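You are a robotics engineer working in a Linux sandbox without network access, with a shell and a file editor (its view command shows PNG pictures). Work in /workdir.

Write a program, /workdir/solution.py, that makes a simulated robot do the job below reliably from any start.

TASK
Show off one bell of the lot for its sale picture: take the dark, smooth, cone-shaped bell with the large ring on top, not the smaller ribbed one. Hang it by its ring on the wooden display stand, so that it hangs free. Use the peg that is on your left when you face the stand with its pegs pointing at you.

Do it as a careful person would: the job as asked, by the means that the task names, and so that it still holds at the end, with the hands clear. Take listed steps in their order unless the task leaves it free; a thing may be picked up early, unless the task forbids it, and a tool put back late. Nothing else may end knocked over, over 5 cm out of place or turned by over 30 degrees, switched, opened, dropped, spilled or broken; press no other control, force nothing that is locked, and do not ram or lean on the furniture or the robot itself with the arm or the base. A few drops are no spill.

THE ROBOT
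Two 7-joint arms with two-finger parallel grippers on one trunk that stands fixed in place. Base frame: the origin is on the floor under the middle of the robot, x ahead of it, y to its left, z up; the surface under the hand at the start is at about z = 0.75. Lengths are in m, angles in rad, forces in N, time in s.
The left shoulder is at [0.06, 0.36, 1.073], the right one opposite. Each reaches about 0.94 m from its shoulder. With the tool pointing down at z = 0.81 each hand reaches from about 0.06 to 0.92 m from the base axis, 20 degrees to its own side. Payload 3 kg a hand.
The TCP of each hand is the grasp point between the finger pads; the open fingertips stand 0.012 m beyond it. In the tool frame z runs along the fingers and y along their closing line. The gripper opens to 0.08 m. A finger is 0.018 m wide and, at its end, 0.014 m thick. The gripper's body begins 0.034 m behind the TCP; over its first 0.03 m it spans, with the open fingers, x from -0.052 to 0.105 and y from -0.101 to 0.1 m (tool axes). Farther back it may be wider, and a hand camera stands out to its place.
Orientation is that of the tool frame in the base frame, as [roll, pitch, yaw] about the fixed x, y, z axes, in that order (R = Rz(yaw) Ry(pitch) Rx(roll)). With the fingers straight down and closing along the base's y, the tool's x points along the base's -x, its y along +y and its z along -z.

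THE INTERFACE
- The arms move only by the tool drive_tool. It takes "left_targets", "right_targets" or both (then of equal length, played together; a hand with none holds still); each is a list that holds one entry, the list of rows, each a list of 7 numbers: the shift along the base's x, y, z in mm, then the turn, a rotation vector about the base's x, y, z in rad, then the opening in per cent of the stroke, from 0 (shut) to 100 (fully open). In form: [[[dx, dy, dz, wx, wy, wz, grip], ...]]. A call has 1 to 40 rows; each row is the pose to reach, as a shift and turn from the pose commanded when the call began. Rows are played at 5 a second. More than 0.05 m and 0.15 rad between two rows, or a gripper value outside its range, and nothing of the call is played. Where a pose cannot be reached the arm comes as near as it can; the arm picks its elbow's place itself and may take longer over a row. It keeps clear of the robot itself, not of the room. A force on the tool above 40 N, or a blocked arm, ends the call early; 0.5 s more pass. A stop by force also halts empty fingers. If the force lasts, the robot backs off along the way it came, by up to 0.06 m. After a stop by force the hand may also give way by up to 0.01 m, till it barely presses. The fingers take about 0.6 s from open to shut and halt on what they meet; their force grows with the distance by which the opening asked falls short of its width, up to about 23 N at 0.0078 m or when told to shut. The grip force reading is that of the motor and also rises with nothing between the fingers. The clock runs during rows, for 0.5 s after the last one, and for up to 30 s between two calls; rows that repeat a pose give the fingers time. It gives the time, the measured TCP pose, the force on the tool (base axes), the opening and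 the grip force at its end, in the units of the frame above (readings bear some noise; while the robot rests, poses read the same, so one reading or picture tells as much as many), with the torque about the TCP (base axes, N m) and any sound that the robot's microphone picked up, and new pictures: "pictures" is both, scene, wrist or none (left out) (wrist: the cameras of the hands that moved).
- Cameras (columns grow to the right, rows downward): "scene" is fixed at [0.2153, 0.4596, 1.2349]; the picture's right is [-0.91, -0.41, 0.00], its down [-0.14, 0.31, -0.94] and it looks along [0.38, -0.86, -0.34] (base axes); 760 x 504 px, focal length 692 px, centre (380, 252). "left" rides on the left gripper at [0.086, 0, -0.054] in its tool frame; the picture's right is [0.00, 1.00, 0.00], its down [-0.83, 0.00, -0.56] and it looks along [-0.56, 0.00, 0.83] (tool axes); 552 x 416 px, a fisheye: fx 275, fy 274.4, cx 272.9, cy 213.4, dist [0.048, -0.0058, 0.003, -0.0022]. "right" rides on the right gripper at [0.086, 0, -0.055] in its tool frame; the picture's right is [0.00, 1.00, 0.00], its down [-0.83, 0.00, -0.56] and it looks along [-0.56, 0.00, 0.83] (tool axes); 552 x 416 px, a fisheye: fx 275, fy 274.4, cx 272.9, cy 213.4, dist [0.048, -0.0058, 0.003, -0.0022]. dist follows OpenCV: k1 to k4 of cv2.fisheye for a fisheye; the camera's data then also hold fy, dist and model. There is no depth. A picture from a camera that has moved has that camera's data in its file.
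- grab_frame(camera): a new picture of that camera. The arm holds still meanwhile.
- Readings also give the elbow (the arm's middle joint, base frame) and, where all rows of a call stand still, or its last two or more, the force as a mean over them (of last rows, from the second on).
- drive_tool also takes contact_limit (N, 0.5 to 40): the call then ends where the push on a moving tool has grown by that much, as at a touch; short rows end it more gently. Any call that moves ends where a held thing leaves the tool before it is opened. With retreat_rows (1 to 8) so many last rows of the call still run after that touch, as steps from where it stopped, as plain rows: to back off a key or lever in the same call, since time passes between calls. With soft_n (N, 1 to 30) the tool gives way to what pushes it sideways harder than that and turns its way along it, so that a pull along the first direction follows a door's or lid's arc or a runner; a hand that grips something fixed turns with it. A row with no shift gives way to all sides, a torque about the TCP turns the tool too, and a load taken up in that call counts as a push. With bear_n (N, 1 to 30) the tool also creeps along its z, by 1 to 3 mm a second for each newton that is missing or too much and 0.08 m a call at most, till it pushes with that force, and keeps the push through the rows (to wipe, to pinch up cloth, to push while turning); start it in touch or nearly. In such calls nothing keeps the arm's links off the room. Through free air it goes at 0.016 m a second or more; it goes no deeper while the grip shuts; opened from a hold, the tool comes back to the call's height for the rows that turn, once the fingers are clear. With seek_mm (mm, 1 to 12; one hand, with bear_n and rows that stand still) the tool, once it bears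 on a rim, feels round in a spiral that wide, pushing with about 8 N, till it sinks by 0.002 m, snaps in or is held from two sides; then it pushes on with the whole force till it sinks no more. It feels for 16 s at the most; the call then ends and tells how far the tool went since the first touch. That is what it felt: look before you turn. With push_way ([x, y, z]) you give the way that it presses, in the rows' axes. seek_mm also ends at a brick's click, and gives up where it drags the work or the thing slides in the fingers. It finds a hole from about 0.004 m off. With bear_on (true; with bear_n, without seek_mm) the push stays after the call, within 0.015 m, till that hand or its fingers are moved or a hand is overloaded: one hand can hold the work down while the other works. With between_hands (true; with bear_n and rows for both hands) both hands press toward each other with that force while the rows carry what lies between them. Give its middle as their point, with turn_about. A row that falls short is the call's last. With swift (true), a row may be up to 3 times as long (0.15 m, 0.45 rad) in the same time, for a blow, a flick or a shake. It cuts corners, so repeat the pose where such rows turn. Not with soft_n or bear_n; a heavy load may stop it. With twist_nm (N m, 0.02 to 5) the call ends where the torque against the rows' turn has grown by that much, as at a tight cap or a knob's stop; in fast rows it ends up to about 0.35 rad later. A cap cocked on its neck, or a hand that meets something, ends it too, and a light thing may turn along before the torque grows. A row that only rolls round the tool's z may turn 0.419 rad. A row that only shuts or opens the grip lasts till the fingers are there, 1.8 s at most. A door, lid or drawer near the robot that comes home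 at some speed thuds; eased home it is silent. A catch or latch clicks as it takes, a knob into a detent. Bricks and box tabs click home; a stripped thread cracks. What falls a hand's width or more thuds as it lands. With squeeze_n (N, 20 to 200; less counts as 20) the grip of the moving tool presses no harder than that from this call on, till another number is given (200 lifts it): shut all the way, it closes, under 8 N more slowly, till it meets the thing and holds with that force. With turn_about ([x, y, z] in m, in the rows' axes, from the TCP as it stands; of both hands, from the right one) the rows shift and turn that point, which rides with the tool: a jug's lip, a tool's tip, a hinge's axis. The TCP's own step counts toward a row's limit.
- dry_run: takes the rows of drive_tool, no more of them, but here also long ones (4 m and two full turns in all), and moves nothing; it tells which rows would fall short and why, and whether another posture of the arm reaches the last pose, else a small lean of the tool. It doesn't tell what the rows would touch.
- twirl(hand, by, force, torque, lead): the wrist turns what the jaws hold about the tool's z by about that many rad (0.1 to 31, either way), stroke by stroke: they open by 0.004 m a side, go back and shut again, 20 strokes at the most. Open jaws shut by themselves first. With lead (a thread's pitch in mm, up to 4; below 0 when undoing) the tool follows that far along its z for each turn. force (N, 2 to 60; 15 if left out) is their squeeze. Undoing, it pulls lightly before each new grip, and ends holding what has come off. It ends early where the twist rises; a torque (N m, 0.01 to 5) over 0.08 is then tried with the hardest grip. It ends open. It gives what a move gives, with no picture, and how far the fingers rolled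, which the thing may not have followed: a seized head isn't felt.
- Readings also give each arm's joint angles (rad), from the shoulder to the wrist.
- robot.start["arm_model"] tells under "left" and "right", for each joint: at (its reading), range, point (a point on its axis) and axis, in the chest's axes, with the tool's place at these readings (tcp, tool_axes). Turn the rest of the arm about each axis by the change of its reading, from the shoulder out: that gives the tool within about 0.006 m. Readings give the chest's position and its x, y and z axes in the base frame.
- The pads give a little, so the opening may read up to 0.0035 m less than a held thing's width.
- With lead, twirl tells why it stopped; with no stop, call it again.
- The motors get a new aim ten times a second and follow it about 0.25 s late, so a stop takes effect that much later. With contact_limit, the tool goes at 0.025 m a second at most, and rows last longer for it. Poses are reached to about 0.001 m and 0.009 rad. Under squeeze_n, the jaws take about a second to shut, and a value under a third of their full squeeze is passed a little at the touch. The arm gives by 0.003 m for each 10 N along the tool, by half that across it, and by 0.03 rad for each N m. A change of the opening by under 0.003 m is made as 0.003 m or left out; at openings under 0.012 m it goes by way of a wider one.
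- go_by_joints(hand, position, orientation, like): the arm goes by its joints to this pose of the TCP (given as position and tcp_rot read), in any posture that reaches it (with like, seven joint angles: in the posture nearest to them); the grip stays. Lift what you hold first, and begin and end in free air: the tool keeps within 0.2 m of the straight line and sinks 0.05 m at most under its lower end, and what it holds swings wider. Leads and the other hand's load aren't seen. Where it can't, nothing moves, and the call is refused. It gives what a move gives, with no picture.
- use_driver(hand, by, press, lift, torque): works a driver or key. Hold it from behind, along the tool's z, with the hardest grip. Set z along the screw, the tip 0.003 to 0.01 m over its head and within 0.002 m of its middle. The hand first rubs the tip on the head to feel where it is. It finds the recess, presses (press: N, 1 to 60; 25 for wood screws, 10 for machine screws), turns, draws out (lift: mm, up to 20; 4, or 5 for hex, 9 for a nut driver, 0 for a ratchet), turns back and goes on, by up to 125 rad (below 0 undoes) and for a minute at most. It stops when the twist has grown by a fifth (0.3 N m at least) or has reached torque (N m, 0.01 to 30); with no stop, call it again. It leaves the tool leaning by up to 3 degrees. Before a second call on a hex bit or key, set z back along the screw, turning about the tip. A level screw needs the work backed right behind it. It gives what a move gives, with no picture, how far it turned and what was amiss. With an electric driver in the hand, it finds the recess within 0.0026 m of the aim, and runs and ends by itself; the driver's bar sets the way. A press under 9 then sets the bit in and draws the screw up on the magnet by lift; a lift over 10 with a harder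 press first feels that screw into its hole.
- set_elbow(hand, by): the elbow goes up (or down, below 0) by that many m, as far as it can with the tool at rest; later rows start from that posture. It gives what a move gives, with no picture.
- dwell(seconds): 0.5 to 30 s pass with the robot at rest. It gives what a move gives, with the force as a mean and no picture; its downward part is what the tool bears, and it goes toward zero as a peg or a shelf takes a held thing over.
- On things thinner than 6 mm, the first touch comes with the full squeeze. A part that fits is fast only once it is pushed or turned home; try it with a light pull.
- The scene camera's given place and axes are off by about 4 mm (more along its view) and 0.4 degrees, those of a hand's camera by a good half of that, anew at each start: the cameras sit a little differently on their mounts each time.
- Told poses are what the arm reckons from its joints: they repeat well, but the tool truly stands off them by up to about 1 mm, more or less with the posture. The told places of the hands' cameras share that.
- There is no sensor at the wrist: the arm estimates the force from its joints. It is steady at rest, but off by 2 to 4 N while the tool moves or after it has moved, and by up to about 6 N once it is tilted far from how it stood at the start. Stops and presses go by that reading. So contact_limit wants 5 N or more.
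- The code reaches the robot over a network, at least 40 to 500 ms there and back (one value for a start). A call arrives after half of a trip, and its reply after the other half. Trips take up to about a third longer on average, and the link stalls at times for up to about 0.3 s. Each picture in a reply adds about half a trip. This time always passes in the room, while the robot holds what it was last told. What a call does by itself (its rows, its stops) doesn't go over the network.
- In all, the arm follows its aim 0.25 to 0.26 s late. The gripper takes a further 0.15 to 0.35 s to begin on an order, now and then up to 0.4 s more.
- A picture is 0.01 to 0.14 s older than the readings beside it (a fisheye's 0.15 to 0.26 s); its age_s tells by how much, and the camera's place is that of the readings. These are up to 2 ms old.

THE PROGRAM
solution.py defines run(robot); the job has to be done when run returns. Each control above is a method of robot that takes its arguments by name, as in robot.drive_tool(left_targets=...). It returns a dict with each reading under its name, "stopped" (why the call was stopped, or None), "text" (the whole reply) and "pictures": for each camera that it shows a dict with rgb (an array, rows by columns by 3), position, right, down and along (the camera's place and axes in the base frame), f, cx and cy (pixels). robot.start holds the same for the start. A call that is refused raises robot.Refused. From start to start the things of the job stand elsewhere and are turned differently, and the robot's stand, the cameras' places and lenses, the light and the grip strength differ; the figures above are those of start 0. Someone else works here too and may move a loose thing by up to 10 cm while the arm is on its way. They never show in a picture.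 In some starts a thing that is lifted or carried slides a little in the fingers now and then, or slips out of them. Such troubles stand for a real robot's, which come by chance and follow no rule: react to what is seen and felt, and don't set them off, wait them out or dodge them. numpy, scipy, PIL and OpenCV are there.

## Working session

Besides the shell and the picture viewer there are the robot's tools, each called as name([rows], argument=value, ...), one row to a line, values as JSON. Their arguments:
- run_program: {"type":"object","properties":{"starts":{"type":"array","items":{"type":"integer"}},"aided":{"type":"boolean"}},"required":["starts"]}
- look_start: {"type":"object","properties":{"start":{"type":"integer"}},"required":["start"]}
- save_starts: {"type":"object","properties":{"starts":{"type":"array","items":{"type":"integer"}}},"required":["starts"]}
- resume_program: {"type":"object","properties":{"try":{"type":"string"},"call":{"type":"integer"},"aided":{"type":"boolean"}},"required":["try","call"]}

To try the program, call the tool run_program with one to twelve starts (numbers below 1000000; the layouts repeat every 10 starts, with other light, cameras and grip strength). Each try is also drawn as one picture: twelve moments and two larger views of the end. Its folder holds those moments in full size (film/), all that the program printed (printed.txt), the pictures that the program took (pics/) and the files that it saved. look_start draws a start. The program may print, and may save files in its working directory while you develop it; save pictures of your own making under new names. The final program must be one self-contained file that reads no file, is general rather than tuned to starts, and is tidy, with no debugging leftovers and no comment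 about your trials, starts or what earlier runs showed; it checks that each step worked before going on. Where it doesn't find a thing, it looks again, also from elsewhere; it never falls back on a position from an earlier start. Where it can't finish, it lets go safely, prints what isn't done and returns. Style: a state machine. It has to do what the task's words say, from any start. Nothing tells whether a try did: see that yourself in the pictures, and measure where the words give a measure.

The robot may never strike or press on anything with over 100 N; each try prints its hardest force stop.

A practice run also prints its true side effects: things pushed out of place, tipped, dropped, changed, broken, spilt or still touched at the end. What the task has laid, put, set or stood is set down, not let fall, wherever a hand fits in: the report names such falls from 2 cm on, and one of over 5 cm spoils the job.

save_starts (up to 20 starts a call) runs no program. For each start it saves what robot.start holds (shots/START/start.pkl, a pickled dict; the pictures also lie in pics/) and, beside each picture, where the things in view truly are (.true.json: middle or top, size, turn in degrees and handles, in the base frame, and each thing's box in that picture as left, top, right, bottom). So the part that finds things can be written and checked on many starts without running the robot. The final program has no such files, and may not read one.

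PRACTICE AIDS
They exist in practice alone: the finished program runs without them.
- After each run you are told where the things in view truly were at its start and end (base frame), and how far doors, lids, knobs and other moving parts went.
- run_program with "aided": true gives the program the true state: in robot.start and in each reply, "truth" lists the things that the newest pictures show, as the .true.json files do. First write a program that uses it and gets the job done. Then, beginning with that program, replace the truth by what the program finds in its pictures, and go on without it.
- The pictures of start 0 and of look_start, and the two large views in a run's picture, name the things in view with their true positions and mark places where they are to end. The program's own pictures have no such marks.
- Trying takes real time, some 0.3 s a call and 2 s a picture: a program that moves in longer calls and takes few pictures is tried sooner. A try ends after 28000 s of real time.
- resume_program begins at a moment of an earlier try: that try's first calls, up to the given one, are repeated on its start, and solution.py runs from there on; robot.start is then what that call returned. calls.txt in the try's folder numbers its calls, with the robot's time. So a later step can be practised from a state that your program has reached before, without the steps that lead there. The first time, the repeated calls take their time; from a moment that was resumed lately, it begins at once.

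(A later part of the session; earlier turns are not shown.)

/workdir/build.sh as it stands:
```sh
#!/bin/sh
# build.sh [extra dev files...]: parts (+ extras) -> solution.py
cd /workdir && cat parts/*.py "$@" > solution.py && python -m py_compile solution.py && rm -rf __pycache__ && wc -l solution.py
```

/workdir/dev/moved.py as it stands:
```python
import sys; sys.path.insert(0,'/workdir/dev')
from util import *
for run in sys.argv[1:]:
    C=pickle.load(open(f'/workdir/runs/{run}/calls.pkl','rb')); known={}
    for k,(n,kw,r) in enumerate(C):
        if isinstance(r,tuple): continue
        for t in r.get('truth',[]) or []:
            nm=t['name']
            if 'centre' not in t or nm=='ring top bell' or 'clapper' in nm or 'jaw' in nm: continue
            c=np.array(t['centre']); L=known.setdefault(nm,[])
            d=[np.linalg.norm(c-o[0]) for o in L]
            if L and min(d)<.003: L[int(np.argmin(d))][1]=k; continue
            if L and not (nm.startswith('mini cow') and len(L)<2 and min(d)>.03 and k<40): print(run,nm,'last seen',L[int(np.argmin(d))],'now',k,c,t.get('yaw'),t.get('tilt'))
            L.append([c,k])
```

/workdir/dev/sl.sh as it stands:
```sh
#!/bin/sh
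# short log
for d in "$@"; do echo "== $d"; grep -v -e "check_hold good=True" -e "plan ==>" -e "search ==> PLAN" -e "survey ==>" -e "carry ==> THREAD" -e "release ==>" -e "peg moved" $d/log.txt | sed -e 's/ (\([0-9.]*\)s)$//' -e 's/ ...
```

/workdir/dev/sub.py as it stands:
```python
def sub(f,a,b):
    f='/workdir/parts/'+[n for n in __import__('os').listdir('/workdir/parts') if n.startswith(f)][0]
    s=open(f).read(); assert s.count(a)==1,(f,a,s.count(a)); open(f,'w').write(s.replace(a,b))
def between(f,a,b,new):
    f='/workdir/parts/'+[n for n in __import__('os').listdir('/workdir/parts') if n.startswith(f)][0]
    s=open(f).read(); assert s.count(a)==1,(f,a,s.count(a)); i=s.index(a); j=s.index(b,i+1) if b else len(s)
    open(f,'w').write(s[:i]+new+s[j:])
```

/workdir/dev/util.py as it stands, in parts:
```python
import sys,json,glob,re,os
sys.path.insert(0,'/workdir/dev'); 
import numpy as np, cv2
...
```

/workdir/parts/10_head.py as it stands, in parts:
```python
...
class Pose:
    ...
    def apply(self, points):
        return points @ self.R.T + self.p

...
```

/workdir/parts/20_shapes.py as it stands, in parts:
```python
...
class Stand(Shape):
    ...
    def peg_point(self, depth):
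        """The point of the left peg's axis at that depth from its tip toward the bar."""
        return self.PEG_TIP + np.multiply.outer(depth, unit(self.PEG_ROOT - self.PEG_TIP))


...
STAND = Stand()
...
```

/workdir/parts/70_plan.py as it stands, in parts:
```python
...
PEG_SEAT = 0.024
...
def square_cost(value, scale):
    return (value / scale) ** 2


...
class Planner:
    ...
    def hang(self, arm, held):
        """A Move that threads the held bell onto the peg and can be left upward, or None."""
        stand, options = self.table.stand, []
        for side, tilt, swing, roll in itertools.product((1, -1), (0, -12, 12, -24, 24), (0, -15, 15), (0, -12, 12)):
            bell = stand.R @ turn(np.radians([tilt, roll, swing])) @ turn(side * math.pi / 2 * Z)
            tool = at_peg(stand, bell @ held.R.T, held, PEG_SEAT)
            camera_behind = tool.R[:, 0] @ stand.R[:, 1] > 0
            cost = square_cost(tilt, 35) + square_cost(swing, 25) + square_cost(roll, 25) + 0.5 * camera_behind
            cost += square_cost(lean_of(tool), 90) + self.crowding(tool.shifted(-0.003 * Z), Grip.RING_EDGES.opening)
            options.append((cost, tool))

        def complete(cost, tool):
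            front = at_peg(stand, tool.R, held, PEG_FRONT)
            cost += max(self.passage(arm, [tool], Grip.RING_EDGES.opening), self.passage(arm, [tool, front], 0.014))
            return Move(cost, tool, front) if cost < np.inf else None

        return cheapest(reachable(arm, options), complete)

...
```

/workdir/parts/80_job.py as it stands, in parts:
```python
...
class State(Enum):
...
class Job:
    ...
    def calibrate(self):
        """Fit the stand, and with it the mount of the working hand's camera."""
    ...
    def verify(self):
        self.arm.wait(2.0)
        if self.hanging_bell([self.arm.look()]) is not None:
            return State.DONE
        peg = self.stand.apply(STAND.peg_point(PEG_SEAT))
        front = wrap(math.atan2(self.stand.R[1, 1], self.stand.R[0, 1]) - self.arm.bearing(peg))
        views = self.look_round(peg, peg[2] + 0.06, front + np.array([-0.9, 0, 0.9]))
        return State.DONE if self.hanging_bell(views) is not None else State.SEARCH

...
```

```bash
cd /workdir && python - <<'E'
import sys; sys.path.insert(0,'/workdir/dev')
from sub import *
sub('70',"square_cost(swing, 25) + square_cost(roll, 25)","square_cost(swing, 15) + square_cost(roll, 25)")
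sub('80',"""            return State.DONE
        peg = self.stand.apply(STAND.peg_point(PEG_SEAT))
""","""            return State.DONE
        self.calibrate()
        peg = self.stand.apply(STAND.peg_point(PEG_SEAT))
""")
E
./build.sh dev/hooks.py dev/trace.py
```

```text
1903 solution.py
```

run_program(starts=[17,19,21,23,24,25,27,29,31,33], aided=true)

```text
start 17: the program ran to its end; ended at 492 s after 166 calls; force stops 0; side effects: none; picture: runs/019_start17/film.png
truly, at the start (base frame, m): ring top bell middle [0.843, 0.061, 0.774], turned 98.0 degrees; left peg of the display stand top [0.623, -0.074, 0.939], turned 104.0 degrees; postal scale tare button middle [0.644, -0.285, 0.769], slid to -0.0 (shut 0.0, open 0.002); display stand middle [0.609, -0.026, 0.849], turned 104.0 degrees; pen middle [0.665, -0.375, 0.755], turned -30.0 degrees; tiny chain bell middle [0.775, 0.217, 0.756], turned to 0.0 degrees (shut 0.0, open 360.0); tiny string bell middle [0.763, 0.354, 0.761], turned to 0.1 degrees (shut 0.0, open 360.0); postal scale middle [0.73, -0.23, 0.759], turned -90.0 degrees
truly, at the end (base frame, m): ring top bell middle [0.876, 0.003, 0.774], turned 109.0 degrees; left peg of the display stand top [0.623, -0.074, 0.939], turned 104.0 degrees
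truly, parts that move: postal scale tare button slides from 0 (shut) to 2 (open) mm: -0 at the start, -0 to -0 on the way, -0 at the end; tiny chain bell turns from 0 (shut) to 360 (open) degrees: 0 at the start, 0 to 0 on the way, 0 at the end; tiny string bell turns from 0 (shut) to 360 (open) degrees: 0.1 at the start, 0.1 to 0.1 on the way, 0.1 at the end; small chain bell clapper turns from -26 (shut) to 26 (open) degrees: 0 at the start, 0 to 0 on the way, 0 at the end; small chain bell turns from 0 (shut) to 360 (open) degrees: -0.2 at the start, -0.2 to -0.2 on the way, -0.2 at the end; medium chain bell clapper turns from -25 (shut) to 25 (open) degrees: 0 at the start, 0 to 0 on the way, 0 at the end; medium chain bell turns from 0 (shut) to 360 (open) degrees: -1.3 at the start, -1.3 to -1.3 on the way, -1.3 at the end; mini cow bell clip jaw turns from 0 (shut) to 32 (open) degrees: -0 at the start, -0 to -0 on the way, -0 at the end
Not done: the bell does not hang on the left peg, because the hand cannot get at the bell.

start 19: the program ran to its end; ended at 101 s after 58 calls; force stops 0; side effects: none; picture: runs/019_start19/film.png
truly, at the start (base frame, m): ring top bell middle [0.784, 0.141, 0.774], turned 107.0 degrees; left peg of the display stand top [0.587, 0.045, 0.939], turned -115.0 degrees; ball can lid middle [0.729, 0.535, 0.957], turned -55.0 degrees; mini cow bell clip jaw middle [0.772, -0.086, 0.793], turned to -0.0 degrees (shut 0.0, open 32.0); mini cow bell clip jaw middle [0.754, -0.049, 0.793], turned to -0.0 degrees (shut 0.0, open 32.0); small chain bell middle [0.676, -0.131, 0.756], turned to -0.2 degrees (shut 0.0, open 360.0); tennis ball middle [0.73, 0.533, 0.918], turned -90.0 degrees; mini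 cow bell clip middle [0.777, -0.085, 0.787], turned to -0.6 degrees (shut -55.0, open 55.0); mini cow bell clip middle [0.759, -0.048, 0.787], turned to -0.6 degrees (shut -55.0, open 55.0); display stand middle [0.567, -0.001, 0.849], turned -115.0 degrees; medium chain bell middle [0.75, -0.153, 0.757], turned to -1.3 degrees (shut 0.0, open 360.0); tiny chain bell middle [0.625, -0.033, 0.756], turned to 0.0 degrees (shut 0.0, open 360.0); mini cow bell middle [0.775, -0.085, 0.762], turned -83.0 degrees; flower handle bell middle [0.819, -0.118, 0.804], turned -86.0 degrees; large chain bell middle [0.783, -0.176, 0.759], turned to 0.3 degrees (shut 0.0, open 360.0); mini cow bell middle [0.757, -0.049, 0.762], turned -81.0 degrees
truly, at the end (base frame, m): ring top bell middle [0.59, 0.043, 0.921], turned 62.0 degrees; left peg of the display stand top [0.587, 0.045, 0.939], turned -115.0 degrees; postal scale tare button middle [0.494, -0.535, 0.769], slid to -0.0 (shut 0.0, open 0.002); large poly bag middle [0.563, 0.444, 0.752]; postal scale middle [0.58, -0.48, 0.759], turned -90.0 degrees; tennis ball middle [0.73, 0.533, 0.918], turned -90.0 degrees; pen middle [0.515, -0.625, 0.755], turned -30.0 degrees; brass turtle middle [0.583, 0.311, 0.757], turned -50.0 degrees
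truly, parts that move: mini cow bell clip jaw turns from 0 (shut) to 32 (open) degrees: -0 at the start, -0 to -0 on the way, -0 at the end; mini cow bell clip jaw turns from 0 (shut) to 32 (open) degrees: -0 at the start, -0 to -0 on the way, -0 at the end; small chain bell turns from 0 (shut) to 360 (open) degrees: -0.2 at the start, -0.2 to -0.2 on the way, -0.2 at the end; mini cow bell clip turns from -55 (shut) to 55 (open) degrees: -0.6 at the start, -0.6 to -0.6 on the way, -0.6 at the end; mini cow bell clip turns from -55 (shut) to 55 (open) degrees: -0.6 at the start, -0.6 to -0.6 on the way, -0.6 at the end; medium chain bell turns from 0 (shut) to 360 (open) degrees: -1.3 at the start, -1.3 to -1.3 on the way, -1.3 at the end; tiny chain bell turns from 0 (shut) to 360 (open) degrees: 0 at the start, 0 to 0 on the way, 0 at the end; large chain bell turns from 0 (shut) to 360 (open) degrees: 0.3 at the start, 0.3 to 0.3 on the way, 0.3 at the end
The bell hangs by its ring on the left peg.

start 21: the program ran to its end; ended at 358 s after 153 calls; force stops 0; side effects: none; picture: runs/019_start21/film.png
truly, at the start (base frame, m): ring top bell middle [0.902, 0.158, 0.774], turned 83.0 degrees; left peg of the display stand top [0.578, -0.152, 0.939], turned 114.0 degrees; tiny string bell middle [0.613, 0.154, 0.761], turned to 0.1 degrees (shut 0.0, open 360.0); display stand middle [0.556, -0.107, 0.849], turned 114.0 degrees; tiny chain bell middle [0.625, 0.017, 0.756], turned to 0.0 degrees (shut 0.0, open 360.0); small string bell middle [0.74, 0.215, 0.764], turned to -3.0 degrees (shut 0.0, open 360.0); small string bell clapper middle [0.728, 0.221, 0.756], turned to -5.7 degrees (shut -28.0, open 28.0); brass turtle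 middle [0.583, 0.361, 0.757], turned -50.0 degrees; mini cow bell clip jaw middle [0.754, 0.001, 0.793], turned to -0.0 degrees (shut 0.0, open 32.0); mini cow bell clip middle [0.759, 0.002, 0.787], turned to -0.6 degrees (shut -55.0, open 55.0); small chain bell middle [0.676, -0.081, 0.756], turned to -0.2 degrees (shut 0.0, open 360.0); ribbed bell middle [0.755, 0.047, 0.766], turned -42.0 degrees; totem pole bell middle [0.817, 0.099, 0.802], turned -69.0 degrees; mini cow bell clip jaw middle [0.772, -0.036, 0.793], turned to -0.0 degrees (shut 0.0, open 32.0); mini cow bell middle [0.757, 0.001, 0.762], turned -81.0 degrees; mini cow bell clip middle [0.777, -0.035, 0.787], turned to -0.6 degrees (shut -55.0, open 55.0)
truly, at the end (base frame, m): ring top bell middle [0.943, 0.081, 0.774], turned 85.0 degrees; left peg of the display stand top [0.578, -0.152, 0.939], turned 114.0 degrees; postal scale tare button middle [0.494, -0.485, 0.769], slid to -0.0 (shut 0.0, open 0.002); pen middle [0.515, -0.575, 0.755], turned -30.0 degrees; postal scale middle [0.58, -0.43, 0.759], turned -90.0 degrees; large poly bag middle [0.563, 0.494, 0.752]; ball can lid middle [0.729, 0.585, 0.957], turned -55.0 degrees; brass turtle middle [0.583, 0.361, 0.757], turned -50.0 degrees; tennis ball middle [0.73, 0.583, 0.918], turned -90.0 degrees
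truly, parts that move: tiny string bell turns from 0 (shut) to 360 (open) degrees: 0.1 at the start, 0.1 to 0.1 on the way, 0.1 at the end; tiny chain bell turns from 0 (shut) to 360 (open) degrees: 0 at the start, 0 to 0 on the way, 0 at the end; small string bell turns from 0 (shut) to 360 (open) degrees: -3 at the start, -3 to -3 on the way, -3 at the end; small string bell clapper turns from -28 (shut) to 28 (open) degrees: -5.7 at the start, -5.7 to -5.7 on the way, -5.7 at the end; mini cow bell clip jaw turns from 0 (shut) to 32 (open) degrees: -0 at the start, -0 to -0 on the way, -0 at the end; mini cow bell clip turns from -55 (shut) to 55 (open) degrees: -0.6 at the start, -0.6 to -0.6 on the way, -0.6 at the end; small chain bell turns from 0 (shut) to 360 (open) degrees: -0.2 at the start, -0.2 to -0.2 on the way, -0.2 at the end; mini cow bell clip jaw turns from 0 (shut) to 32 (open) degrees: -0 at the start, -0 to -0 on the way, -0 at the end
Not done: the bell does not hang on the left peg, because the hand cannot get at the bell.

start 23: the program ran to its end; ended at 337 s after 154 calls; force stops 0; side effects: none; picture: runs/019_start23/film.png
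truly, at the start (base frame, m): ring top bell middle [0.843, 0.142, 0.774], turned 69.0 degrees; left peg of the display stand top [0.504, 0.054, 0.939], turned -24.0 degrees; ball can lid middle [0.729, 0.535, 0.957], turned -55.0 degrees; tennis ball middle [0.73, 0.533, 0.918], turned -90.0 degrees; brass turtle middle [0.583, 0.311, 0.757], turned -50.0 degrees; small string bell middle [0.74, 0.165, 0.764], turned to -3.0 degrees (shut 0.0, open 360.0); small string bell clapper middle [0.727, 0.171, 0.756], turned to -5.7 degrees (shut -28.0, open 28.0); tiny string bell middle [0.613, 0.104, 0.761], turned to 0.1 degrees (shut 0.0, open 360.0); tiny string bell clapper middle [0.6, 0.111, 0.755], turned to 0.1 degrees (shut -26.0, open 26.0); small chain bell middle [0.676, -0.131, 0.756], turned to -0.2 degrees (shut 0.0, open 360.0); iron frog figurine middle [0.698, 0.44, 0.767], turned -120.0 degrees; display stand middle [0.55, 0.035, 0.849], turned -24.0 degrees; tennis ball can middle [0.729, 0.535, 0.854], turned -55.0 degrees; large poly bag middle [0.563, 0.444, 0.752]; iron horse figurine middle [0.807, 0.449, 0.792], turned -78.0 degrees; tiny chain bell middle [0.625, -0.033, 0.756], turned to 0.0 degrees (shut 0.0, open 360.0)
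truly, at the end (base frame, m): ring top bell middle [0.505, 0.056, 0.921], turned 157.0 degrees; left peg of the display stand top [0.504, 0.054, 0.939], turned -24.0 degrees; postal scale tare button middle [0.494, -0.535, 0.769], slid to -0.0 (shut 0.0, open 0.002); ball can lid middle [0.729, 0.535, 0.957], turned -55.0 degrees; large poly bag middle [0.564, 0.444, 0.752]; postal scale middle [0.58, -0.48, 0.759], turned -90.0 degrees; tennis ball middle [0.73, 0.533, 0.918], turned -90.0 degrees; pen middle [0.515, -0.625, 0.755], turned -30.0 degrees; brass turtle middle [0.583, 0.311, 0.757], turned -50.0 degrees
truly, parts that move: small string bell turns from 0 (shut) to 360 (open) degrees: -3 at the start, -3 to -3 on the way, -3 at the end; small string bell clapper turns from -28 (shut) to 28 (open) degrees: -5.7 at the start, -5.7 to -5.7 on the way, -5.7 at the end; tiny string bell turns from 0 (shut) to 360 (open) degrees: 0.1 at the start, 0.1 to 0.1 on the way, 0.1 at the end; tiny string bell clapper turns from -26 (shut) to 26 (open) degrees: 0.1 at the start, 0.1 to 0.1 on the way, 0.1 at the end; small chain bell turns from 0 (shut) to 360 (open) degrees: -0.2 at the start, -0.2 to -0.2 on the way, -0.2 at the end; tiny chain bell turns from 0 (shut) to 360 (open) degrees: 0 at the start, 0 to 0 on the way, 0 at the end; medium chain bell turns from 0 (shut) to 360 (open) degrees: -1.3 at the start, -1.3 to -1.3 on the way, -1.3 at the end; mini cow bell clip jaw turns from 0 (shut) to 32 (open) degrees: -0 at the start, -0 to -0 on the way, -0 at the end
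The bell hangs by its ring on the left peg.

start 24: the program ran to its end; ended at 242 s after 102 calls; force stops 0; side effects: none; picture: runs/019_start24/film.png
truly, at the start (base frame, m): ring top bell middle [0.895, 0.129, 0.774], turned -90.0 degrees; left peg of the display stand top [0.45, 0.034, 0.939], turned 41.0 degrees; small chain bell middle [0.676, -0.131, 0.756], turned to -0.2 degrees (shut 0.0, open 360.0); tiny chain bell middle [0.625, -0.033, 0.756], turned to 0.0 degrees (shut 0.0, open 360.0); mini cow bell clip jaw middle [0.772, -0.086, 0.793], turned to -0.0 degrees (shut 0.0, open 32.0); mini cow bell clip jaw middle [0.754, -0.049, 0.793], turned to -0.0 degrees (shut 0.0, open 32.0); medium chain bell clapper middle [0.736, -0.155, 0.754], turned to 0.0 degrees (shut -25.0, open 25.0); medium chain bell middle [0.75, -0.153, 0.757], turned to -1.3 degrees (shut 0.0, open 360.0); mini cow bell clip middle [0.777, -0.085, 0.787], turned to -0.6 degrees (shut -55.0, open 55.0); mini cow bell clip middle [0.759, -0.048, 0.787], turned to -0.6 degrees (shut -55.0, open 55.0); large chain bell middle [0.783, -0.176, 0.759], turned to 0.3 degrees (shut 0.0, open 360.0); mini cow bell middle [0.775, -0.085, 0.762], turned -83.0 degrees; mini cow bell middle [0.757, -0.049, 0.762], turned -81.0 degrees; flower handle bell middle [0.819, -0.118, 0.804], turned -86.0 degrees; bead chain middle [0.792, -0.227, 0.758], turned -90.0 degrees; ribbed bell middle [0.755, -0.003, 0.766], turned -42.0 degrees
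truly, at the end (base frame, m): ring top bell middle [0.449, 0.035, 0.922], turned 31.0 degrees; left peg of the display stand top [0.45, 0.034, 0.939], turned 41.0 degrees; postal scale tare button middle [0.494, -0.535, 0.769], slid to -0.0 (shut 0.0, open 0.002); ball can lid middle [0.729, 0.535, 0.957], turned -55.0 degrees; large poly bag middle [0.562, 0.444, 0.752]; postal scale middle [0.58, -0.48, 0.759], turned -90.0 degrees; tennis ball middle [0.73, 0.533, 0.918], turned -90.0 degrees; pen middle [0.515, -0.625, 0.755], turned -30.0 degrees; brass turtle middle [0.583, 0.311, 0.757], turned -50.0 degrees
truly, parts that move: small chain bell turns from 0 (shut) to 360 (open) degrees: -0.2 at the start, -0.2 to -0.2 on the way, -0.2 at the end; tiny chain bell turns from 0 (shut) to 360 (open) degrees: 0 at the start, 0 to 0 on the way, 0 at the end; mini cow bell clip jaw turns from 0 (shut) to 32 (open) degrees: -0 at the start, -0 to -0 on the way, -0 at the end; mini cow bell clip jaw turns from 0 (shut) to 32 (open) degrees: -0 at the start, -0 to -0 on the way, -0 at the end; medium chain bell clapper turns from -25 (shut) to 25 (open) degrees: 0 at the start, 0 to 0 on the way, 0 at the end; medium chain bell turns from 0 (shut) to 360 (open) degrees: -1.3 at the start, -1.3 to -1.3 on the way, -1.3 at the end; mini cow bell clip turns from -55 (shut) to 55 (open) degrees: -0.6 at the start, -0.6 to -0.6 on the way, -0.6 at the end; mini cow bell clip turns from -55 (shut) to 55 (open) degrees: -0.6 at the start, -0.6 to -0.6 on the way, -0.6 at the end
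The bell hangs by its ring on the left peg.

start 25: the program ran to its end; ended at 423 s after 193 calls; force stops 0; side effects: none; picture: runs/019_start25/film.png
truly, at the start (base frame, m): ring top bell middle [0.867, -0.264, 0.774], turned -130.0 degrees; left peg of the display stand top [0.461, 0.012, 0.939], turned -7.0 degrees; small string bell middle [0.74, 0.115, 0.764], turned to -3.0 degrees (shut 0.0, open 360.0); tiny string bell middle [0.613, 0.055, 0.761], turned to 0.1 degrees (shut 0.0, open 360.0); brass turtle middle [0.583, 0.261, 0.757], turned -50.0 degrees; display stand middle [0.511, 0.007, 0.849], turned -7.0 degrees; totem pole bell middle [0.817, -0.001, 0.802], turned -69.0 degrees; medium string bell middle [0.856, 0.158, 0.765], turned to -0.1 degrees (shut 0.0, open 360.0); ball can lid middle [0.729, 0.485, 0.957], turned -55.0 degrees; tennis ball middle [0.73, 0.483, 0.918], turned -90.0 degrees; iron frog figurine middle [0.698, 0.39, 0.767], turned -120.0 degrees; ribbed bell middle [0.755, -0.053, 0.766], turned -42.0 degrees; mini cow bell clip jaw middle [0.754, -0.099, 0.793], turned to -0.0 degrees (shut 0.0, open 32.0); tiny chain bell middle [0.625, -0.083, 0.756], turned to 0.0 degrees (shut 0.0, open 360.0); mini cow bell clip middle [0.759, -0.098, 0.787], turned to -0.6 degrees (shut -55.0, open 55.0); iron horse figurine middle [0.807, 0.399, 0.792], turned -78.0 degrees
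truly, at the end (base frame, m): ring top bell middle [0.462, 0.014, 0.922], turned 174.0 degrees; left peg of the display stand top [0.461, 0.012, 0.939], turned -7.0 degrees; postal scale tare button middle [0.494, -0.585, 0.769], slid to -0.0 (shut 0.0, open 0.002); ball can lid middle [0.729, 0.485, 0.957], turned -55.0 degrees; large poly bag middle [0.562, 0.394, 0.752]; tennis ball middle [0.73, 0.483, 0.918], turned -90.0 degrees; postal scale middle [0.58, -0.53, 0.759], turned -90.0 degrees; brass fish middle [0.569, 0.563, 0.757], turned -70.0 degrees; poly bag with a brass fish middle [0.571, 0.564, 0.755]
truly, parts that move: small string bell turns from 0 (shut) to 360 (open) degrees: -3 at the start, -3 to -3 on the way, -3 at the end; tiny string bell turns from 0 (shut) to 360 (open) degrees: 0.1 at the start, 0.1 to 0.1 on the way, 0.1 at the end; medium string bell turns from 0 (shut) to 360 (open) degrees: -0.1 at the start, -0.1 to -0.1 on the way, -0.1 at the end; mini cow bell clip jaw turns from 0 (shut) to 32 (open) degrees: -0 at the start, -0 to -0 on the way, -0 at the end; tiny chain bell turns from 0 (shut) to 360 (open) degrees: 0 at the start, 0 to 0 on the way, 0 at the end; mini cow bell clip turns from -55 (shut) to 55 (open) degrees: -0.6 at the start, -0.6 to -0.6 on the way, -0.6 at the end; postal scale tare button slides from 0 (shut) to 2 (open) mm: -0 at the start, -0 to -0 on the way, -0 at the end; small chain bell clapper turns from -26 (shut) to 26 (open) degrees: 0 at the start, 0 to 0 on the way, 0 at the end
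The bell hangs by its ring on the left peg.

start 27: the program ran to its end; ended at 106 s after 58 calls; force stops 0; side effects: none; picture: runs/019_start27/film.png
truly, at the start (base frame, m): ring top bell middle [0.843, 0.061, 0.774], turned 98.0 degrees; left peg of the display stand top [0.623, -0.074, 0.939], turned 104.0 degrees; postal scale tare button middle [0.644, -0.285, 0.769], slid to -0.0 (shut 0.0, open 0.002); pen middle [0.665, -0.375, 0.755], turned -30.0 degrees; tiny string bell middle [0.763, 0.355, 0.761], turned to 0.1 degrees (shut 0.0, open 360.0); tiny chain bell middle [0.775, 0.217, 0.756], turned to 0.0 degrees (shut 0.0, open 360.0); postal scale middle [0.73, -0.23, 0.759], turned -90.0 degrees; display stand middle [0.609, -0.026, 0.849], turned 104.0 degrees; packing card middle [0.68, -0.51, 0.75], turned -93.0 degrees
truly, at the end (base frame, m): ring top bell middle [0.623, -0.074, 0.922], turned 106.0 degrees; left peg of the display stand top [0.623, -0.074, 0.939], turned 104.0 degrees
truly, parts that move: postal scale tare button slides from 0 (shut) to 2 (open) mm: -0 at the start, -0 to -0 on the way, -0 at the end; tiny string bell turns from 0 (shut) to 360 (open) degrees: 0.1 at the start, 0.1 to 0.1 on the way, 0.1 at the end; tiny chain bell turns from 0 (shut) to 360 (open) degrees: 0 at the start, 0 to 0 on the way, 0 at the end; small chain bell clapper turns from -26 (shut) to 26 (open) degrees: 0 at the start, 0 to 0 on the way, 0 at the end; small chain bell turns from 0 (shut) to 360 (open) degrees: -0.2 at the start, -0.2 to -0.2 on the way, -0.2 at the end; medium chain bell clapper turns from -25 (shut) to 25 (open) degrees: 0 at the start, 0 to 0 on the way, 0 at the end; medium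 chain bell turns from 0 (shut) to 360 (open) degrees: -1.3 at the start, -1.3 to -1.3 on the way, -1.3 at the end; mini cow bell clip jaw turns from 0 (shut) to 32 (open) degrees: -0 at the start, -0 to -0 on the way, -0 at the end
The bell hangs by its ring on the left peg.

start 29: the program ran to its end; ended at 313 s after 139 calls; force stops 0; side effects: none; picture: runs/019_start29/film.png
truly, at the start (base frame, m): ring top bell middle [0.784, 0.141, 0.774], turned 107.0 degrees; left peg of the display stand top [0.587, 0.045, 0.939], turned -115.0 degrees; ball can lid middle [0.729, 0.535, 0.957], turned -55.0 degrees; tennis ball middle [0.73, 0.533, 0.918], turned -90.0 degrees; brass turtle middle [0.583, 0.311, 0.757], turned -50.0 degrees; large poly bag middle [0.563, 0.444, 0.752]; iron frog figurine middle [0.698, 0.44, 0.767], turned -120.0 degrees; tennis ball can middle [0.729, 0.535, 0.854], turned -55.0 degrees; small chain bell middle [0.676, -0.131, 0.756], turned to -0.2 degrees (shut 0.0, open 360.0); display stand middle [0.567, -0.001, 0.849], turned -115.0 degrees; mini cow bell clip jaw middle [0.772, -0.086, 0.793], turned to -0.0 degrees (shut 0.0, open 32.0); mini cow bell clip jaw middle [0.754, -0.049, 0.793], turned to -0.0 degrees (shut 0.0, open 32.0); mini cow bell clip middle [0.777, -0.085, 0.787], turned to -0.6 degrees (shut -55.0, open 55.0); medium chain bell clapper middle [0.736, -0.155, 0.754], turned to 0.0 degrees (shut -25.0, open 25.0); medium chain bell middle [0.75, -0.153, 0.757], turned to -1.3 degrees (shut 0.0, open 360.0); mini cow bell clip middle [0.759, -0.048, 0.787], turned to -0.6 degrees (shut -55.0, open 55.0)
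truly, at the end (base frame, m): ring top bell middle [0.588, 0.044, 0.922], turned -123.0 degrees; left peg of the display stand top [0.587, 0.045, 0.939], turned -115.0 degrees; postal scale tare button middle [0.494, -0.535, 0.769], slid to -0.0 (shut 0.0, open 0.002); ball can lid middle [0.729, 0.535, 0.957], turned -55.0 degrees; large poly bag middle [0.563, 0.444, 0.752]; postal scale middle [0.58, -0.48, 0.759], turned -90.0 degrees; tennis ball middle [0.73, 0.533, 0.918], turned -90.0 degrees; pen middle [0.515, -0.625, 0.755], turned -30.0 degrees; brass turtle middle [0.583, 0.311, 0.757], turned -50.0 degrees
truly, parts that move: small chain bell turns from 0 (shut) to 360 (open) degrees: -0.2 at the start, -0.2 to -0.2 on the way, -0.2 at the end; mini cow bell clip jaw turns from 0 (shut) to 32 (open) degrees: -0 at the start, -0 to -0 on the way, -0 at the end; mini cow bell clip jaw turns from 0 (shut) to 32 (open) degrees: -0 at the start, -0 to -0 on the way, -0 at the end; mini cow bell clip turns from -55 (shut) to 55 (open) degrees: -0.6 at the start, -0.6 to -0.6 on the way, -0.6 at the end; medium chain bell clapper turns from -25 (shut) to 25 (open) degrees: 0 at the start, 0 to 0 on the way, 0 at the end; medium chain bell turns from 0 (shut) to 360 (open) degrees: -1.3 at the start, -1.3 to -1.3 on the way, -1.3 at the end; mini cow bell clip turns from -55 (shut) to 55 (open) degrees: -0.6 at the start, -0.6 to -0.6 on the way, -0.6 at the end; tiny chain bell turns from 0 (shut) to 360 (open) degrees: 0 at the start, 0 to 0 on the way, 0 at the end
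The bell hangs by its ring on the left peg.

start 31: the program ran to its end; ended at 242 s after 116 calls; force stops 0; side effects: none; picture: runs/019_start31/film.png
truly, at the start (base frame, m): ring top bell middle [0.902, 0.158, 0.774], turned 83.0 degrees; left peg of the display stand top [0.578, -0.152, 0.939], turned 114.0 degrees; tiny string bell middle [0.613, 0.154, 0.761], turned to 0.1 degrees (shut 0.0, open 360.0); tiny string bell clapper middle [0.6, 0.161, 0.755], turned to 0.1 degrees (shut -26.0, open 26.0); small string bell middle [0.74, 0.215, 0.764], turned to -3.0 degrees (shut 0.0, open 360.0); small string bell clapper middle [0.728, 0.221, 0.756], turned to -5.7 degrees (shut -28.0, open 28.0); totem pole bell middle [0.817, 0.099, 0.802], turned -69.0 degrees; brass turtle middle [0.583, 0.361, 0.757], turned -50.0 degrees; display stand middle [0.556, -0.107, 0.849], turned 114.0 degrees; mini cow bell clip jaw middle [0.754, 0.001, 0.793], turned to -0.0 degrees (shut 0.0, open 32.0); ribbed bell middle [0.755, 0.047, 0.766], turned -42.0 degrees; tiny chain bell middle [0.625, 0.017, 0.756], turned to 0.0 degrees (shut 0.0, open 360.0); mini cow bell clip middle [0.759, 0.002, 0.787], turned to -0.6 degrees (shut -55.0, open 55.0); medium string bell middle [0.856, 0.258, 0.765], turned to -0.1 degrees (shut 0.0, open 360.0); mini cow bell middle [0.757, 0.001, 0.762], turned -81.0 degrees; postal scale middle [0.58, -0.43, 0.759], turned -90.0 degrees
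truly, at the end (base frame, m): ring top bell middle [0.576, -0.153, 0.921], turned 114.0 degrees; left peg of the display stand top [0.578, -0.152, 0.939], turned 114.0 degrees; postal scale tare button middle [0.494, -0.485, 0.769], slid to -0.0 (shut 0.0, open 0.002); pen middle [0.515, -0.575, 0.755], turned -30.0 degrees; postal scale middle [0.58, -0.43, 0.759], turned -90.0 degrees; large poly bag middle [0.563, 0.494, 0.752]; brass turtle middle [0.583, 0.361, 0.757], turned -50.0 degrees; tennis ball middle [0.73, 0.583, 0.918], turned -90.0 degrees
truly, parts that move: tiny string bell turns from 0 (shut) to 360 (open) degrees: 0.1 at the start, 0.1 to 0.1 on the way, 0.1 at the end; tiny string bell clapper turns from -26 (shut) to 26 (open) degrees: 0.1 at the start, 0.1 to 0.1 on the way, 0.1 at the end; small string bell turns from 0 (shut) to 360 (open) degrees: -3 at the start, -3 to -3 on the way, -3 at the end; small string bell clapper turns from -28 (shut) to 28 (open) degrees: -5.7 at the start, -5.7 to -5.7 on the way, -5.7 at the end; mini cow bell clip jaw turns from 0 (shut) to 32 (open) degrees: -0 at the start, -0 to -0 on the way, -0 at the end; tiny chain bell turns from 0 (shut) to 360 (open) degrees: 0 at the start, 0 to 0 on the way, 0 at the end; mini cow bell clip turns from -55 (shut) to 55 (open) degrees: -0.6 at the start, -0.6 to -0.6 on the way, -0.6 at the end; medium string bell turns from 0 (shut) to 360 (open) degrees: -0.1 at the start, -0.1 to -0.1 on the way, -0.1 at the end
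The bell hangs by its ring on the left peg.

start 33: the program ran to its end; ended at 1562 s after 712 calls; force stops 0; side effects: none; picture: runs/019_start33/film.png
truly, at the start (base frame, m): ring top bell middle [0.843, 0.142, 0.774], turned 69.0 degrees; left peg of the display stand top [0.504, 0.054, 0.939], turned -24.0 degrees; small chain bell middle [0.676, -0.131, 0.756], turned to -0.2 degrees (shut 0.0, open 360.0); ball can lid middle [0.729, 0.535, 0.957], turned -55.0 degrees; mini cow bell clip jaw middle [0.772, -0.086, 0.793], turned to -0.0 degrees (shut 0.0, open 32.0); medium chain bell middle [0.75, -0.153, 0.757], turned to -1.3 degrees (shut 0.0, open 360.0); mini cow bell clip middle [0.777, -0.085, 0.787], turned to -0.6 degrees (shut -55.0, open 55.0); mini cow bell clip jaw middle [0.754, -0.049, 0.793], turned to -0.0 degrees (shut 0.0, open 32.0); large chain bell middle [0.783, -0.176, 0.759], turned to 0.3 degrees (shut 0.0, open 360.0); mini cow bell clip middle [0.759, -0.048, 0.787], turned to -0.6 degrees (shut -55.0, open 55.0); bead chain middle [0.792, -0.227, 0.758], turned -90.0 degrees; tennis ball middle [0.73, 0.533, 0.918], turned -90.0 degrees; flower handle bell middle [0.819, -0.118, 0.804], turned -86.0 degrees; tiny chain bell middle [0.625, -0.033, 0.756], turned to 0.0 degrees (shut 0.0, open 360.0); mini cow bell middle [0.775, -0.085, 0.762], turned -83.0 degrees; brass turtle middle [0.583, 0.311, 0.757], turned -50.0 degrees
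truly, at the end (base frame, m): ring top bell middle [0.332, -0.172, 0.774], turned -3.0 degrees; left peg of the display stand top [0.504, 0.054, 0.939], turned -24.0 degrees; postal scale tare button middle [0.494, -0.535, 0.769], slid to -0.0 (shut 0.0, open 0.002); large poly bag middle [0.563, 0.445, 0.752]; postal scale middle [0.58, -0.48, 0.759], turned -90.0 degrees; tennis ball middle [0.73, 0.533, 0.918], turned -90.0 degrees; pen middle [0.515, -0.625, 0.755], turned -30.0 degrees; brass turtle middle [0.583, 0.311, 0.757], turned -50.0 degrees
truly, parts that move: small chain bell turns from 0 (shut) to 360 (open) degrees: -0.2 at the start, -0.2 to -0.2 on the way, -0.2 at the end; mini cow bell clip jaw turns from 0 (shut) to 32 (open) degrees: -0 at the start, -0 to -0 on the way, -0 at the end; medium chain bell turns from 0 (shut) to 360 (open) degrees: -1.3 at the start, -1.3 to -1.3 on the way, -1.3 at the end; mini cow bell clip turns from -55 (shut) to 55 (open) degrees: -0.6 at the start, -0.6 to -0.6 on the way, -0.6 at the end; mini cow bell clip jaw turns from 0 (shut) to 32 (open) degrees: -0 at the start, -0 to -0 on the way, -0 at the end; large chain bell turns from 0 (shut) to 360 (open) degrees: 0.3 at the start, 0.3 to 0.3 on the way, 0.3 at the end; mini cow bell clip turns from -55 (shut) to 55 (open) degrees: -0.6 at the start, -0.6 to -0.6 on the way, -0.6 at the end; tiny chain bell turns from 0 (shut) to 360 (open) degrees: 0 at the start, 0 to 0 on the way, 0 at the end
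Not done: the bell does not hang on the left peg, because the bell with the large ring was not found.
```

```bash
cd /workdir; for s in 17 21; do dev/sl.sh runs/019_start$s | grep -v 'spot .*None' | cut -c1-150 | head -24; done; dev/sl.sh runs/019_start33 | grep -v 'spot .*None' | grep -v propped| cut -c1-150 | head -70
```

```text
== runs/019_start17
[28] calibrate left stand [609.6 -25.8 750. ] tilt 0 mount [ 1.4  0.6  2.7  8.  -0.3 -5.1]
[34] inspect spot [0.845 0.062] -> [843.8  61.4 748. ] tilt 1
[34] grasp left RING_EDGES HANG cost 1.14 pick 0.84 pitch -9 roll -12 yaw -170 in [-0.    0.01  0.07]
[39] setback the bell was not where it had been seen
[39] take ==> SEARCH t=67 left w=0.0360 TRUE [0.869, 0.0, 0.774] y98 t0
[54] inspect spot [0.87  0.001] -> [869.3   1.  748.4] tilt 1
[54] grasp left RING_FACES STAND cost 4.41 pick 4.41 pitch -50 roll 11 yaw 109 in [-0.01 -0.01  0.07]
[59] grasp left RING_FACES STAND cost 4.41 pick 4.41 pitch -50 roll 11 yaw 109 in [-0.01 -0.01  0.07]
[68] grasp left RING_FACES STAND cost 4.41 pick 4.41 pitch -50 roll 11 yaw 109 in [-0.01 -0.01  0.07]
[81] check_hold good=False ring [-1.8 -0.   5.2] rim [-29.9  -0.   30.3] axis [ 0.75  0.   -0.67] hole [-0. -1. -0.] w 0.0050
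[83] setback the fingers did not get a good hold of the bell
[83] take ==> SEARCH t=191 left w=0.0260 TRUE [0.876, 0.003, 0.774] y109 t0
[96] inspect spot [0.877 0.003] -> [876.4   3.2 748.3] tilt 1
[96] grasp None
[101] grasp None
[110] grasp None
[110] setback the hand cannot get at the bell
[124] inspect spot [0.877 0.003] -> [877.    2.7 747.5] tilt 2
[124] grasp None
[129] grasp None
[137] grasp None
[137] setback the hand cannot get at the bell
[151] inspect spot [0.877 0.003] -> [876.3   3.2 748.5] tilt 1
== runs/019_start21
[28] calibrate left stand [ 557.1 -107.5  750. ] tilt 0 mount [ 2.2  3.2  1.3 -0.4 -1.4  2.8]
[35] inspect spot [0.903 0.158] -> [903.  158.  749.5] tilt 1
[35] grasp left RING_EDGES HANG cost 1.70 pick 1.45 pitch -24 roll -0 yaw -179 in [-0.    0.    0.07]
[42] setback the bell was not where it had been seen
[42] take ==> SEARCH t=69 left w=0.0360 TRUE [0.943, 0.081, 0.774] y85 t0
[56] inspect spot [0.945 0.081] -> [943.9  80.9 749.4] tilt 1
[56] grasp None
[61] grasp None
[69] grasp None
[69] setback the hand cannot get at the bell
[84] inspect spot [0.945 0.081] -> [943.9  80.9 749.3] tilt 1
[84] grasp None
[89] grasp None
[97] grasp None
[97] setback the hand cannot get at the bell
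[111] inspect spot [0.944 0.08 ] -> [943.5  80.9 750.4] tilt 0
[111] grasp None
[116] grasp None
[124] grasp None
[124] setback the hand cannot get at the bell
[138] inspect spot [0.944 0.081] -> [944.   80.7 749.4] tilt 1
[138] grasp None
[143] grasp None
== runs/019_start33
[27] calibrate left stand [550.4  36.2 750. ] tilt 0 mount [ 2.3  2.   1.7 -0.2 -0.8 -4.3]
[33] inspect spot [0.843 0.144] -> [842.9 142.9 749.4] tilt 0
[33] grasp left RING_EDGES HANG cost 3.11 pick 2.71 pitch 25 roll -12 yaw -39 in [-0.07  0.01  0.13]
[39] grasp left RING_EDGES HANG cost 3.06 pick 2.30 pitch -40 roll -0 yaw 160 in [0.   0.   0.07]
[51] check_hold good=False ring [ 0.4 -0.   1.8] rim [-23.2  -0.1  31.1] axis [ 0.63  0.   -0.78] hole [ 0.78 -0.01  0.63] w 0.0139
[53] setback the fingers did not get a good hold of the bell
[53] take ==> SEARCH t=88 left w=0.0360 TRUE [0.843, 0.142, 0.774] y69 t0
[67] inspect spot [0.843 0.143] -> [843.2 142.9 749.2] tilt 0
[67] grasp left RING_FACES STAND cost 3.12 pick 3.12 pitch 10 roll -0 yaw 39 in [-0.01 -0.01  0.07]
[72] grasp left RING_FACES STAND cost 3.12 pick 3.12 pitch 10 roll -0 yaw 39 in [-0.01 -0.01  0.07]
[86] take ==> SET_DOWN t=157 left w=0.0037 TRUE [0.843, 0.143, 0.774] y42 t1
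[86] route held: 15 rows, bell low mm 35 38 23 8 8 10 14 16
  [87] STOP stopped in row 7 (left hand): the held thing left the tool
  dropped near [0.737 0.236 0.8  ] w 0.0
[87] set_down raised Dropped: the bell slipped out of the fingers
[89] recover ==> SEARCH t=167 left w=0.0099 TRUE [0.761, 0.272, 0.758] y-2 t107
[101] inspect spot [0.761 0.259] -> [759.9 249.4 763.6] tilt 106
[101] grasp left RIM STAND cost 1.32 pick 1.32 pitch 21 roll -0 yaw -92 in [0.   0.   0.07]
[113] take ==> SET_DOWN t=207 left w=0.0288 TRUE [0.761, 0.272, 0.758] y-1 t107
[113] route held: 16 rows, bell low mm 9 8 8 8 8 8 8 11
[115] route held: 12 rows, bell low mm 12 9 8 8 9 15
  [118] STOP stopped in row 5 (left hand): the force on the tool changed by as much as was asked; the commanded pose now lies on the row's line, as fa
[120] set_down ==> SEARCH t=229 left w=0.0465 TRUE [0.492, 0.468, 0.759] y6 t106
[134] inspect spot [0.494 0.455] -> [494.8 445.6 765. ] tilt 106
[134] grasp left RIM STAND cost 1.05 pick 1.05 pitch 21 roll -0 yaw -82 in [0.   0.   0.07]
[145] take ==> SET_DOWN t=274 left w=0.0291 TRUE [0.492, 0.468, 0.759] y6 t106
[145] route held: 20 rows, bell low mm 8 11 8 8 8 8 8 9 13 19
[150] set_down ==> SEARCH t=289 left w=0.0459 TRUE [0.332, -0.172, 0.774] y-3 t0
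[164] calibrate right stand [550.8  34.8 750. ] tilt 0 mount [ 0.7  3.5 -1.4  0.4 -3.3 -2.3]
[261] setback the bell with the large ring was not found
[261] search ==> SEARCH t=545 left w=0.0459 TRUE [0.332, -0.172, 0.774] y-3 t0
[379] setback the bell with the large ring was not found
[379] search ==> SEARCH t=803 right w=0.0800 TRUE [0.332, -0.172, 0.774] y-3 t0
[484] setback the bell with the large ring was not found
[484] search ==> SEARCH t=1040 left w=0.0459 TRUE [0.332, -0.172, 0.774] y-3 t0
[497] untwist left
[598] setback the bell with the large ring was not found
[598] search ==> SEARCH t=1303 right w=0.0800 TRUE [0.332, -0.172, 0.774] y-3 t0
[710] setback the bell with the large ring was not found
[710] search ==> SEARCH t=1556 right w=0.0800 TRUE [0.332, -0.172, 0.774] y-3 t0
[712] finish NOT DONE the bell with the large ring was not found
```

```bash
cd /workdir && for s in 23 24 25 29 31; do dev/sl.sh runs/019_start$s | grep -e '==' -e setback -e dropped -e STOP | grep -v 'as much as was asked' | cut -c1-130 | head -30; done; python dev/moved.py 019_start{17,19,21,23,24,25,27,29,31,33} | grep -v 'tennis ball'
```

```text
== runs/019_start23
[44] setback the arm would touch something
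[46] recover ==> SEARCH t=91 left w=0.0465 TRUE [0.843, 0.142, 0.774] y69 t0
[74] setback the bell was not where it had been seen
[74] take ==> SEARCH t=155 left w=0.0257 TRUE [0.866, 0.091, 0.774] y69 t0
[114] take ==> SET_DOWN t=244 left w=0.0040 TRUE [0.869, 0.089, 0.776] y100 t10
[119] set_down ==> SEARCH t=261 left w=0.0260 TRUE [0.496, 0.445, 0.775] y97 t2
[143] take ==> CARRY t=309 left w=0.0139 TRUE [0.496, 0.445, 0.775] y97 t2
[148] thread ==> RELEASE t=324 left w=0.0139 TRUE [0.506, 0.056, 0.922] y158 t0
[153] verify ==> DONE t=334 left w=0.0357 TRUE [0.505, 0.056, 0.921] y157 t1
== runs/019_start24
[54] setback the bell was not where it had been seen
[54] take ==> SEARCH t=115 left w=0.0357 TRUE [0.815, 0.117, 0.774] y-88 t0
[87] take ==> CARRY t=196 left w=0.0136 TRUE [0.815, 0.117, 0.774] y-88 t0
[94] thread ==> RELEASE t=220 left w=0.0136 TRUE [0.452, 0.033, 0.922] y37 t11
[99] verify ==> DONE t=230 left w=0.0357 TRUE [0.449, 0.035, 0.922] y31 t1
== runs/019_start25
[54] take ==> CARRY t=103 right w=0.0143 TRUE [0.867, -0.264, 0.774] y-130 t1
  [55] STOP stopped in row 24 (right hand): the held thing left the tool
  dropped near [ 0.451 -0.109  0.886] w 0.0119
[57] recover ==> SEARCH t=117 right w=0.0217 TRUE [0.452, -0.087, 0.758] y162 t107
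[86] take ==> SET_DOWN t=183 right w=0.0287 TRUE [0.453, -0.087, 0.758] y163 t107
  [87] STOP stopped in row 5 (right hand): the held thing left the tool
  dropped near [ 0.461 -0.23   0.773] w 0.0252
[89] recover ==> SEARCH t=193 right w=0.0350 TRUE [0.456, -0.105, 0.758] y172 t107
[118] take ==> SET_DOWN t=260 right w=0.0287 TRUE [0.457, -0.105, 0.758] y173 t107
[123] set_down ==> SEARCH t=272 right w=0.0455 TRUE [0.465, -0.228, 0.758] y174 t107
[149] take ==> SET_DOWN t=324 right w=0.0287 TRUE [0.465, -0.228, 0.758] y175 t107
[156] set_down ==> SEARCH t=343 right w=0.0455 TRUE [0.466, -0.26, 0.774] y-165 t0
[182] take ==> CARRY t=397 right w=0.0140 TRUE [0.467, -0.26, 0.774] y-165 t1
[187] thread ==> RELEASE t=410 right w=0.0136 TRUE [0.46, 0.014, 0.922] y173 t6
[192] verify ==> DONE t=419 right w=0.0357 TRUE [0.462, 0.014, 0.922] y174 t0
== runs/019_start29
[48] take ==> CARRY t=84 left w=0.0134 TRUE [0.784, 0.141, 0.774] y107 t2
  [49] STOP stopped in row 8 (left hand): the held thing left the tool
  dropped near [0.684 0.14  0.814] w 0.0117
[51] recover ==> SEARCH t=95 left w=0.0218 TRUE [0.729, 0.11, 0.774] y137 t0
[74] setback the bell was not where it had been seen
[74] take ==> SEARCH t=168 left w=0.0258 TRUE [0.709, 0.039, 0.774] y138 t0
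[99] take ==> CARRY t=222 left w=0.0138 TRUE [0.709, 0.039, 0.774] y138 t0
  [100] STOP stopped in row 12 (left hand): the held thing left the tool
  dropped near [0.638 0.166 0.795] w 0.0122
[102] recover ==> SEARCH t=234 left w=0.0221 TRUE [0.64, 0.153, 0.774] y-80 t0
[128] take ==> CARRY t=286 left w=0.0138 TRUE [0.64, 0.153, 0.774] y-80 t1
[133] thread ==> RELEASE t=300 left w=0.0131 TRUE [0.588, 0.044, 0.922] y-123 t0
[138] verify ==> DONE t=309 left w=0.0362 TRUE [0.588, 0.044, 0.922] y-123 t0
== runs/019_start31
[41] setback the bell was not where it had been seen
[41] take ==> SEARCH t=74 left w=0.0365 TRUE [0.858, 0.187, 0.774] y80 t0
[73] take ==> SET_DOWN t=140 left w=0.0040 TRUE [0.86, 0.185, 0.776] y51 t10
[78] set_down ==> SEARCH t=156 left w=0.0257 TRUE [0.429, 0.155, 0.774] y52 t0
[104] take ==> CARRY t=210 left w=0.0138 TRUE [0.429, 0.155, 0.774] y52 t0
[109] thread ==> RELEASE t=225 left w=0.0138 TRUE [0.576, -0.153, 0.922] y114 t0
[114] verify ==> DONE t=234 left w=0.0357 TRUE [0.576, -0.153, 0.921] y114 t0
```

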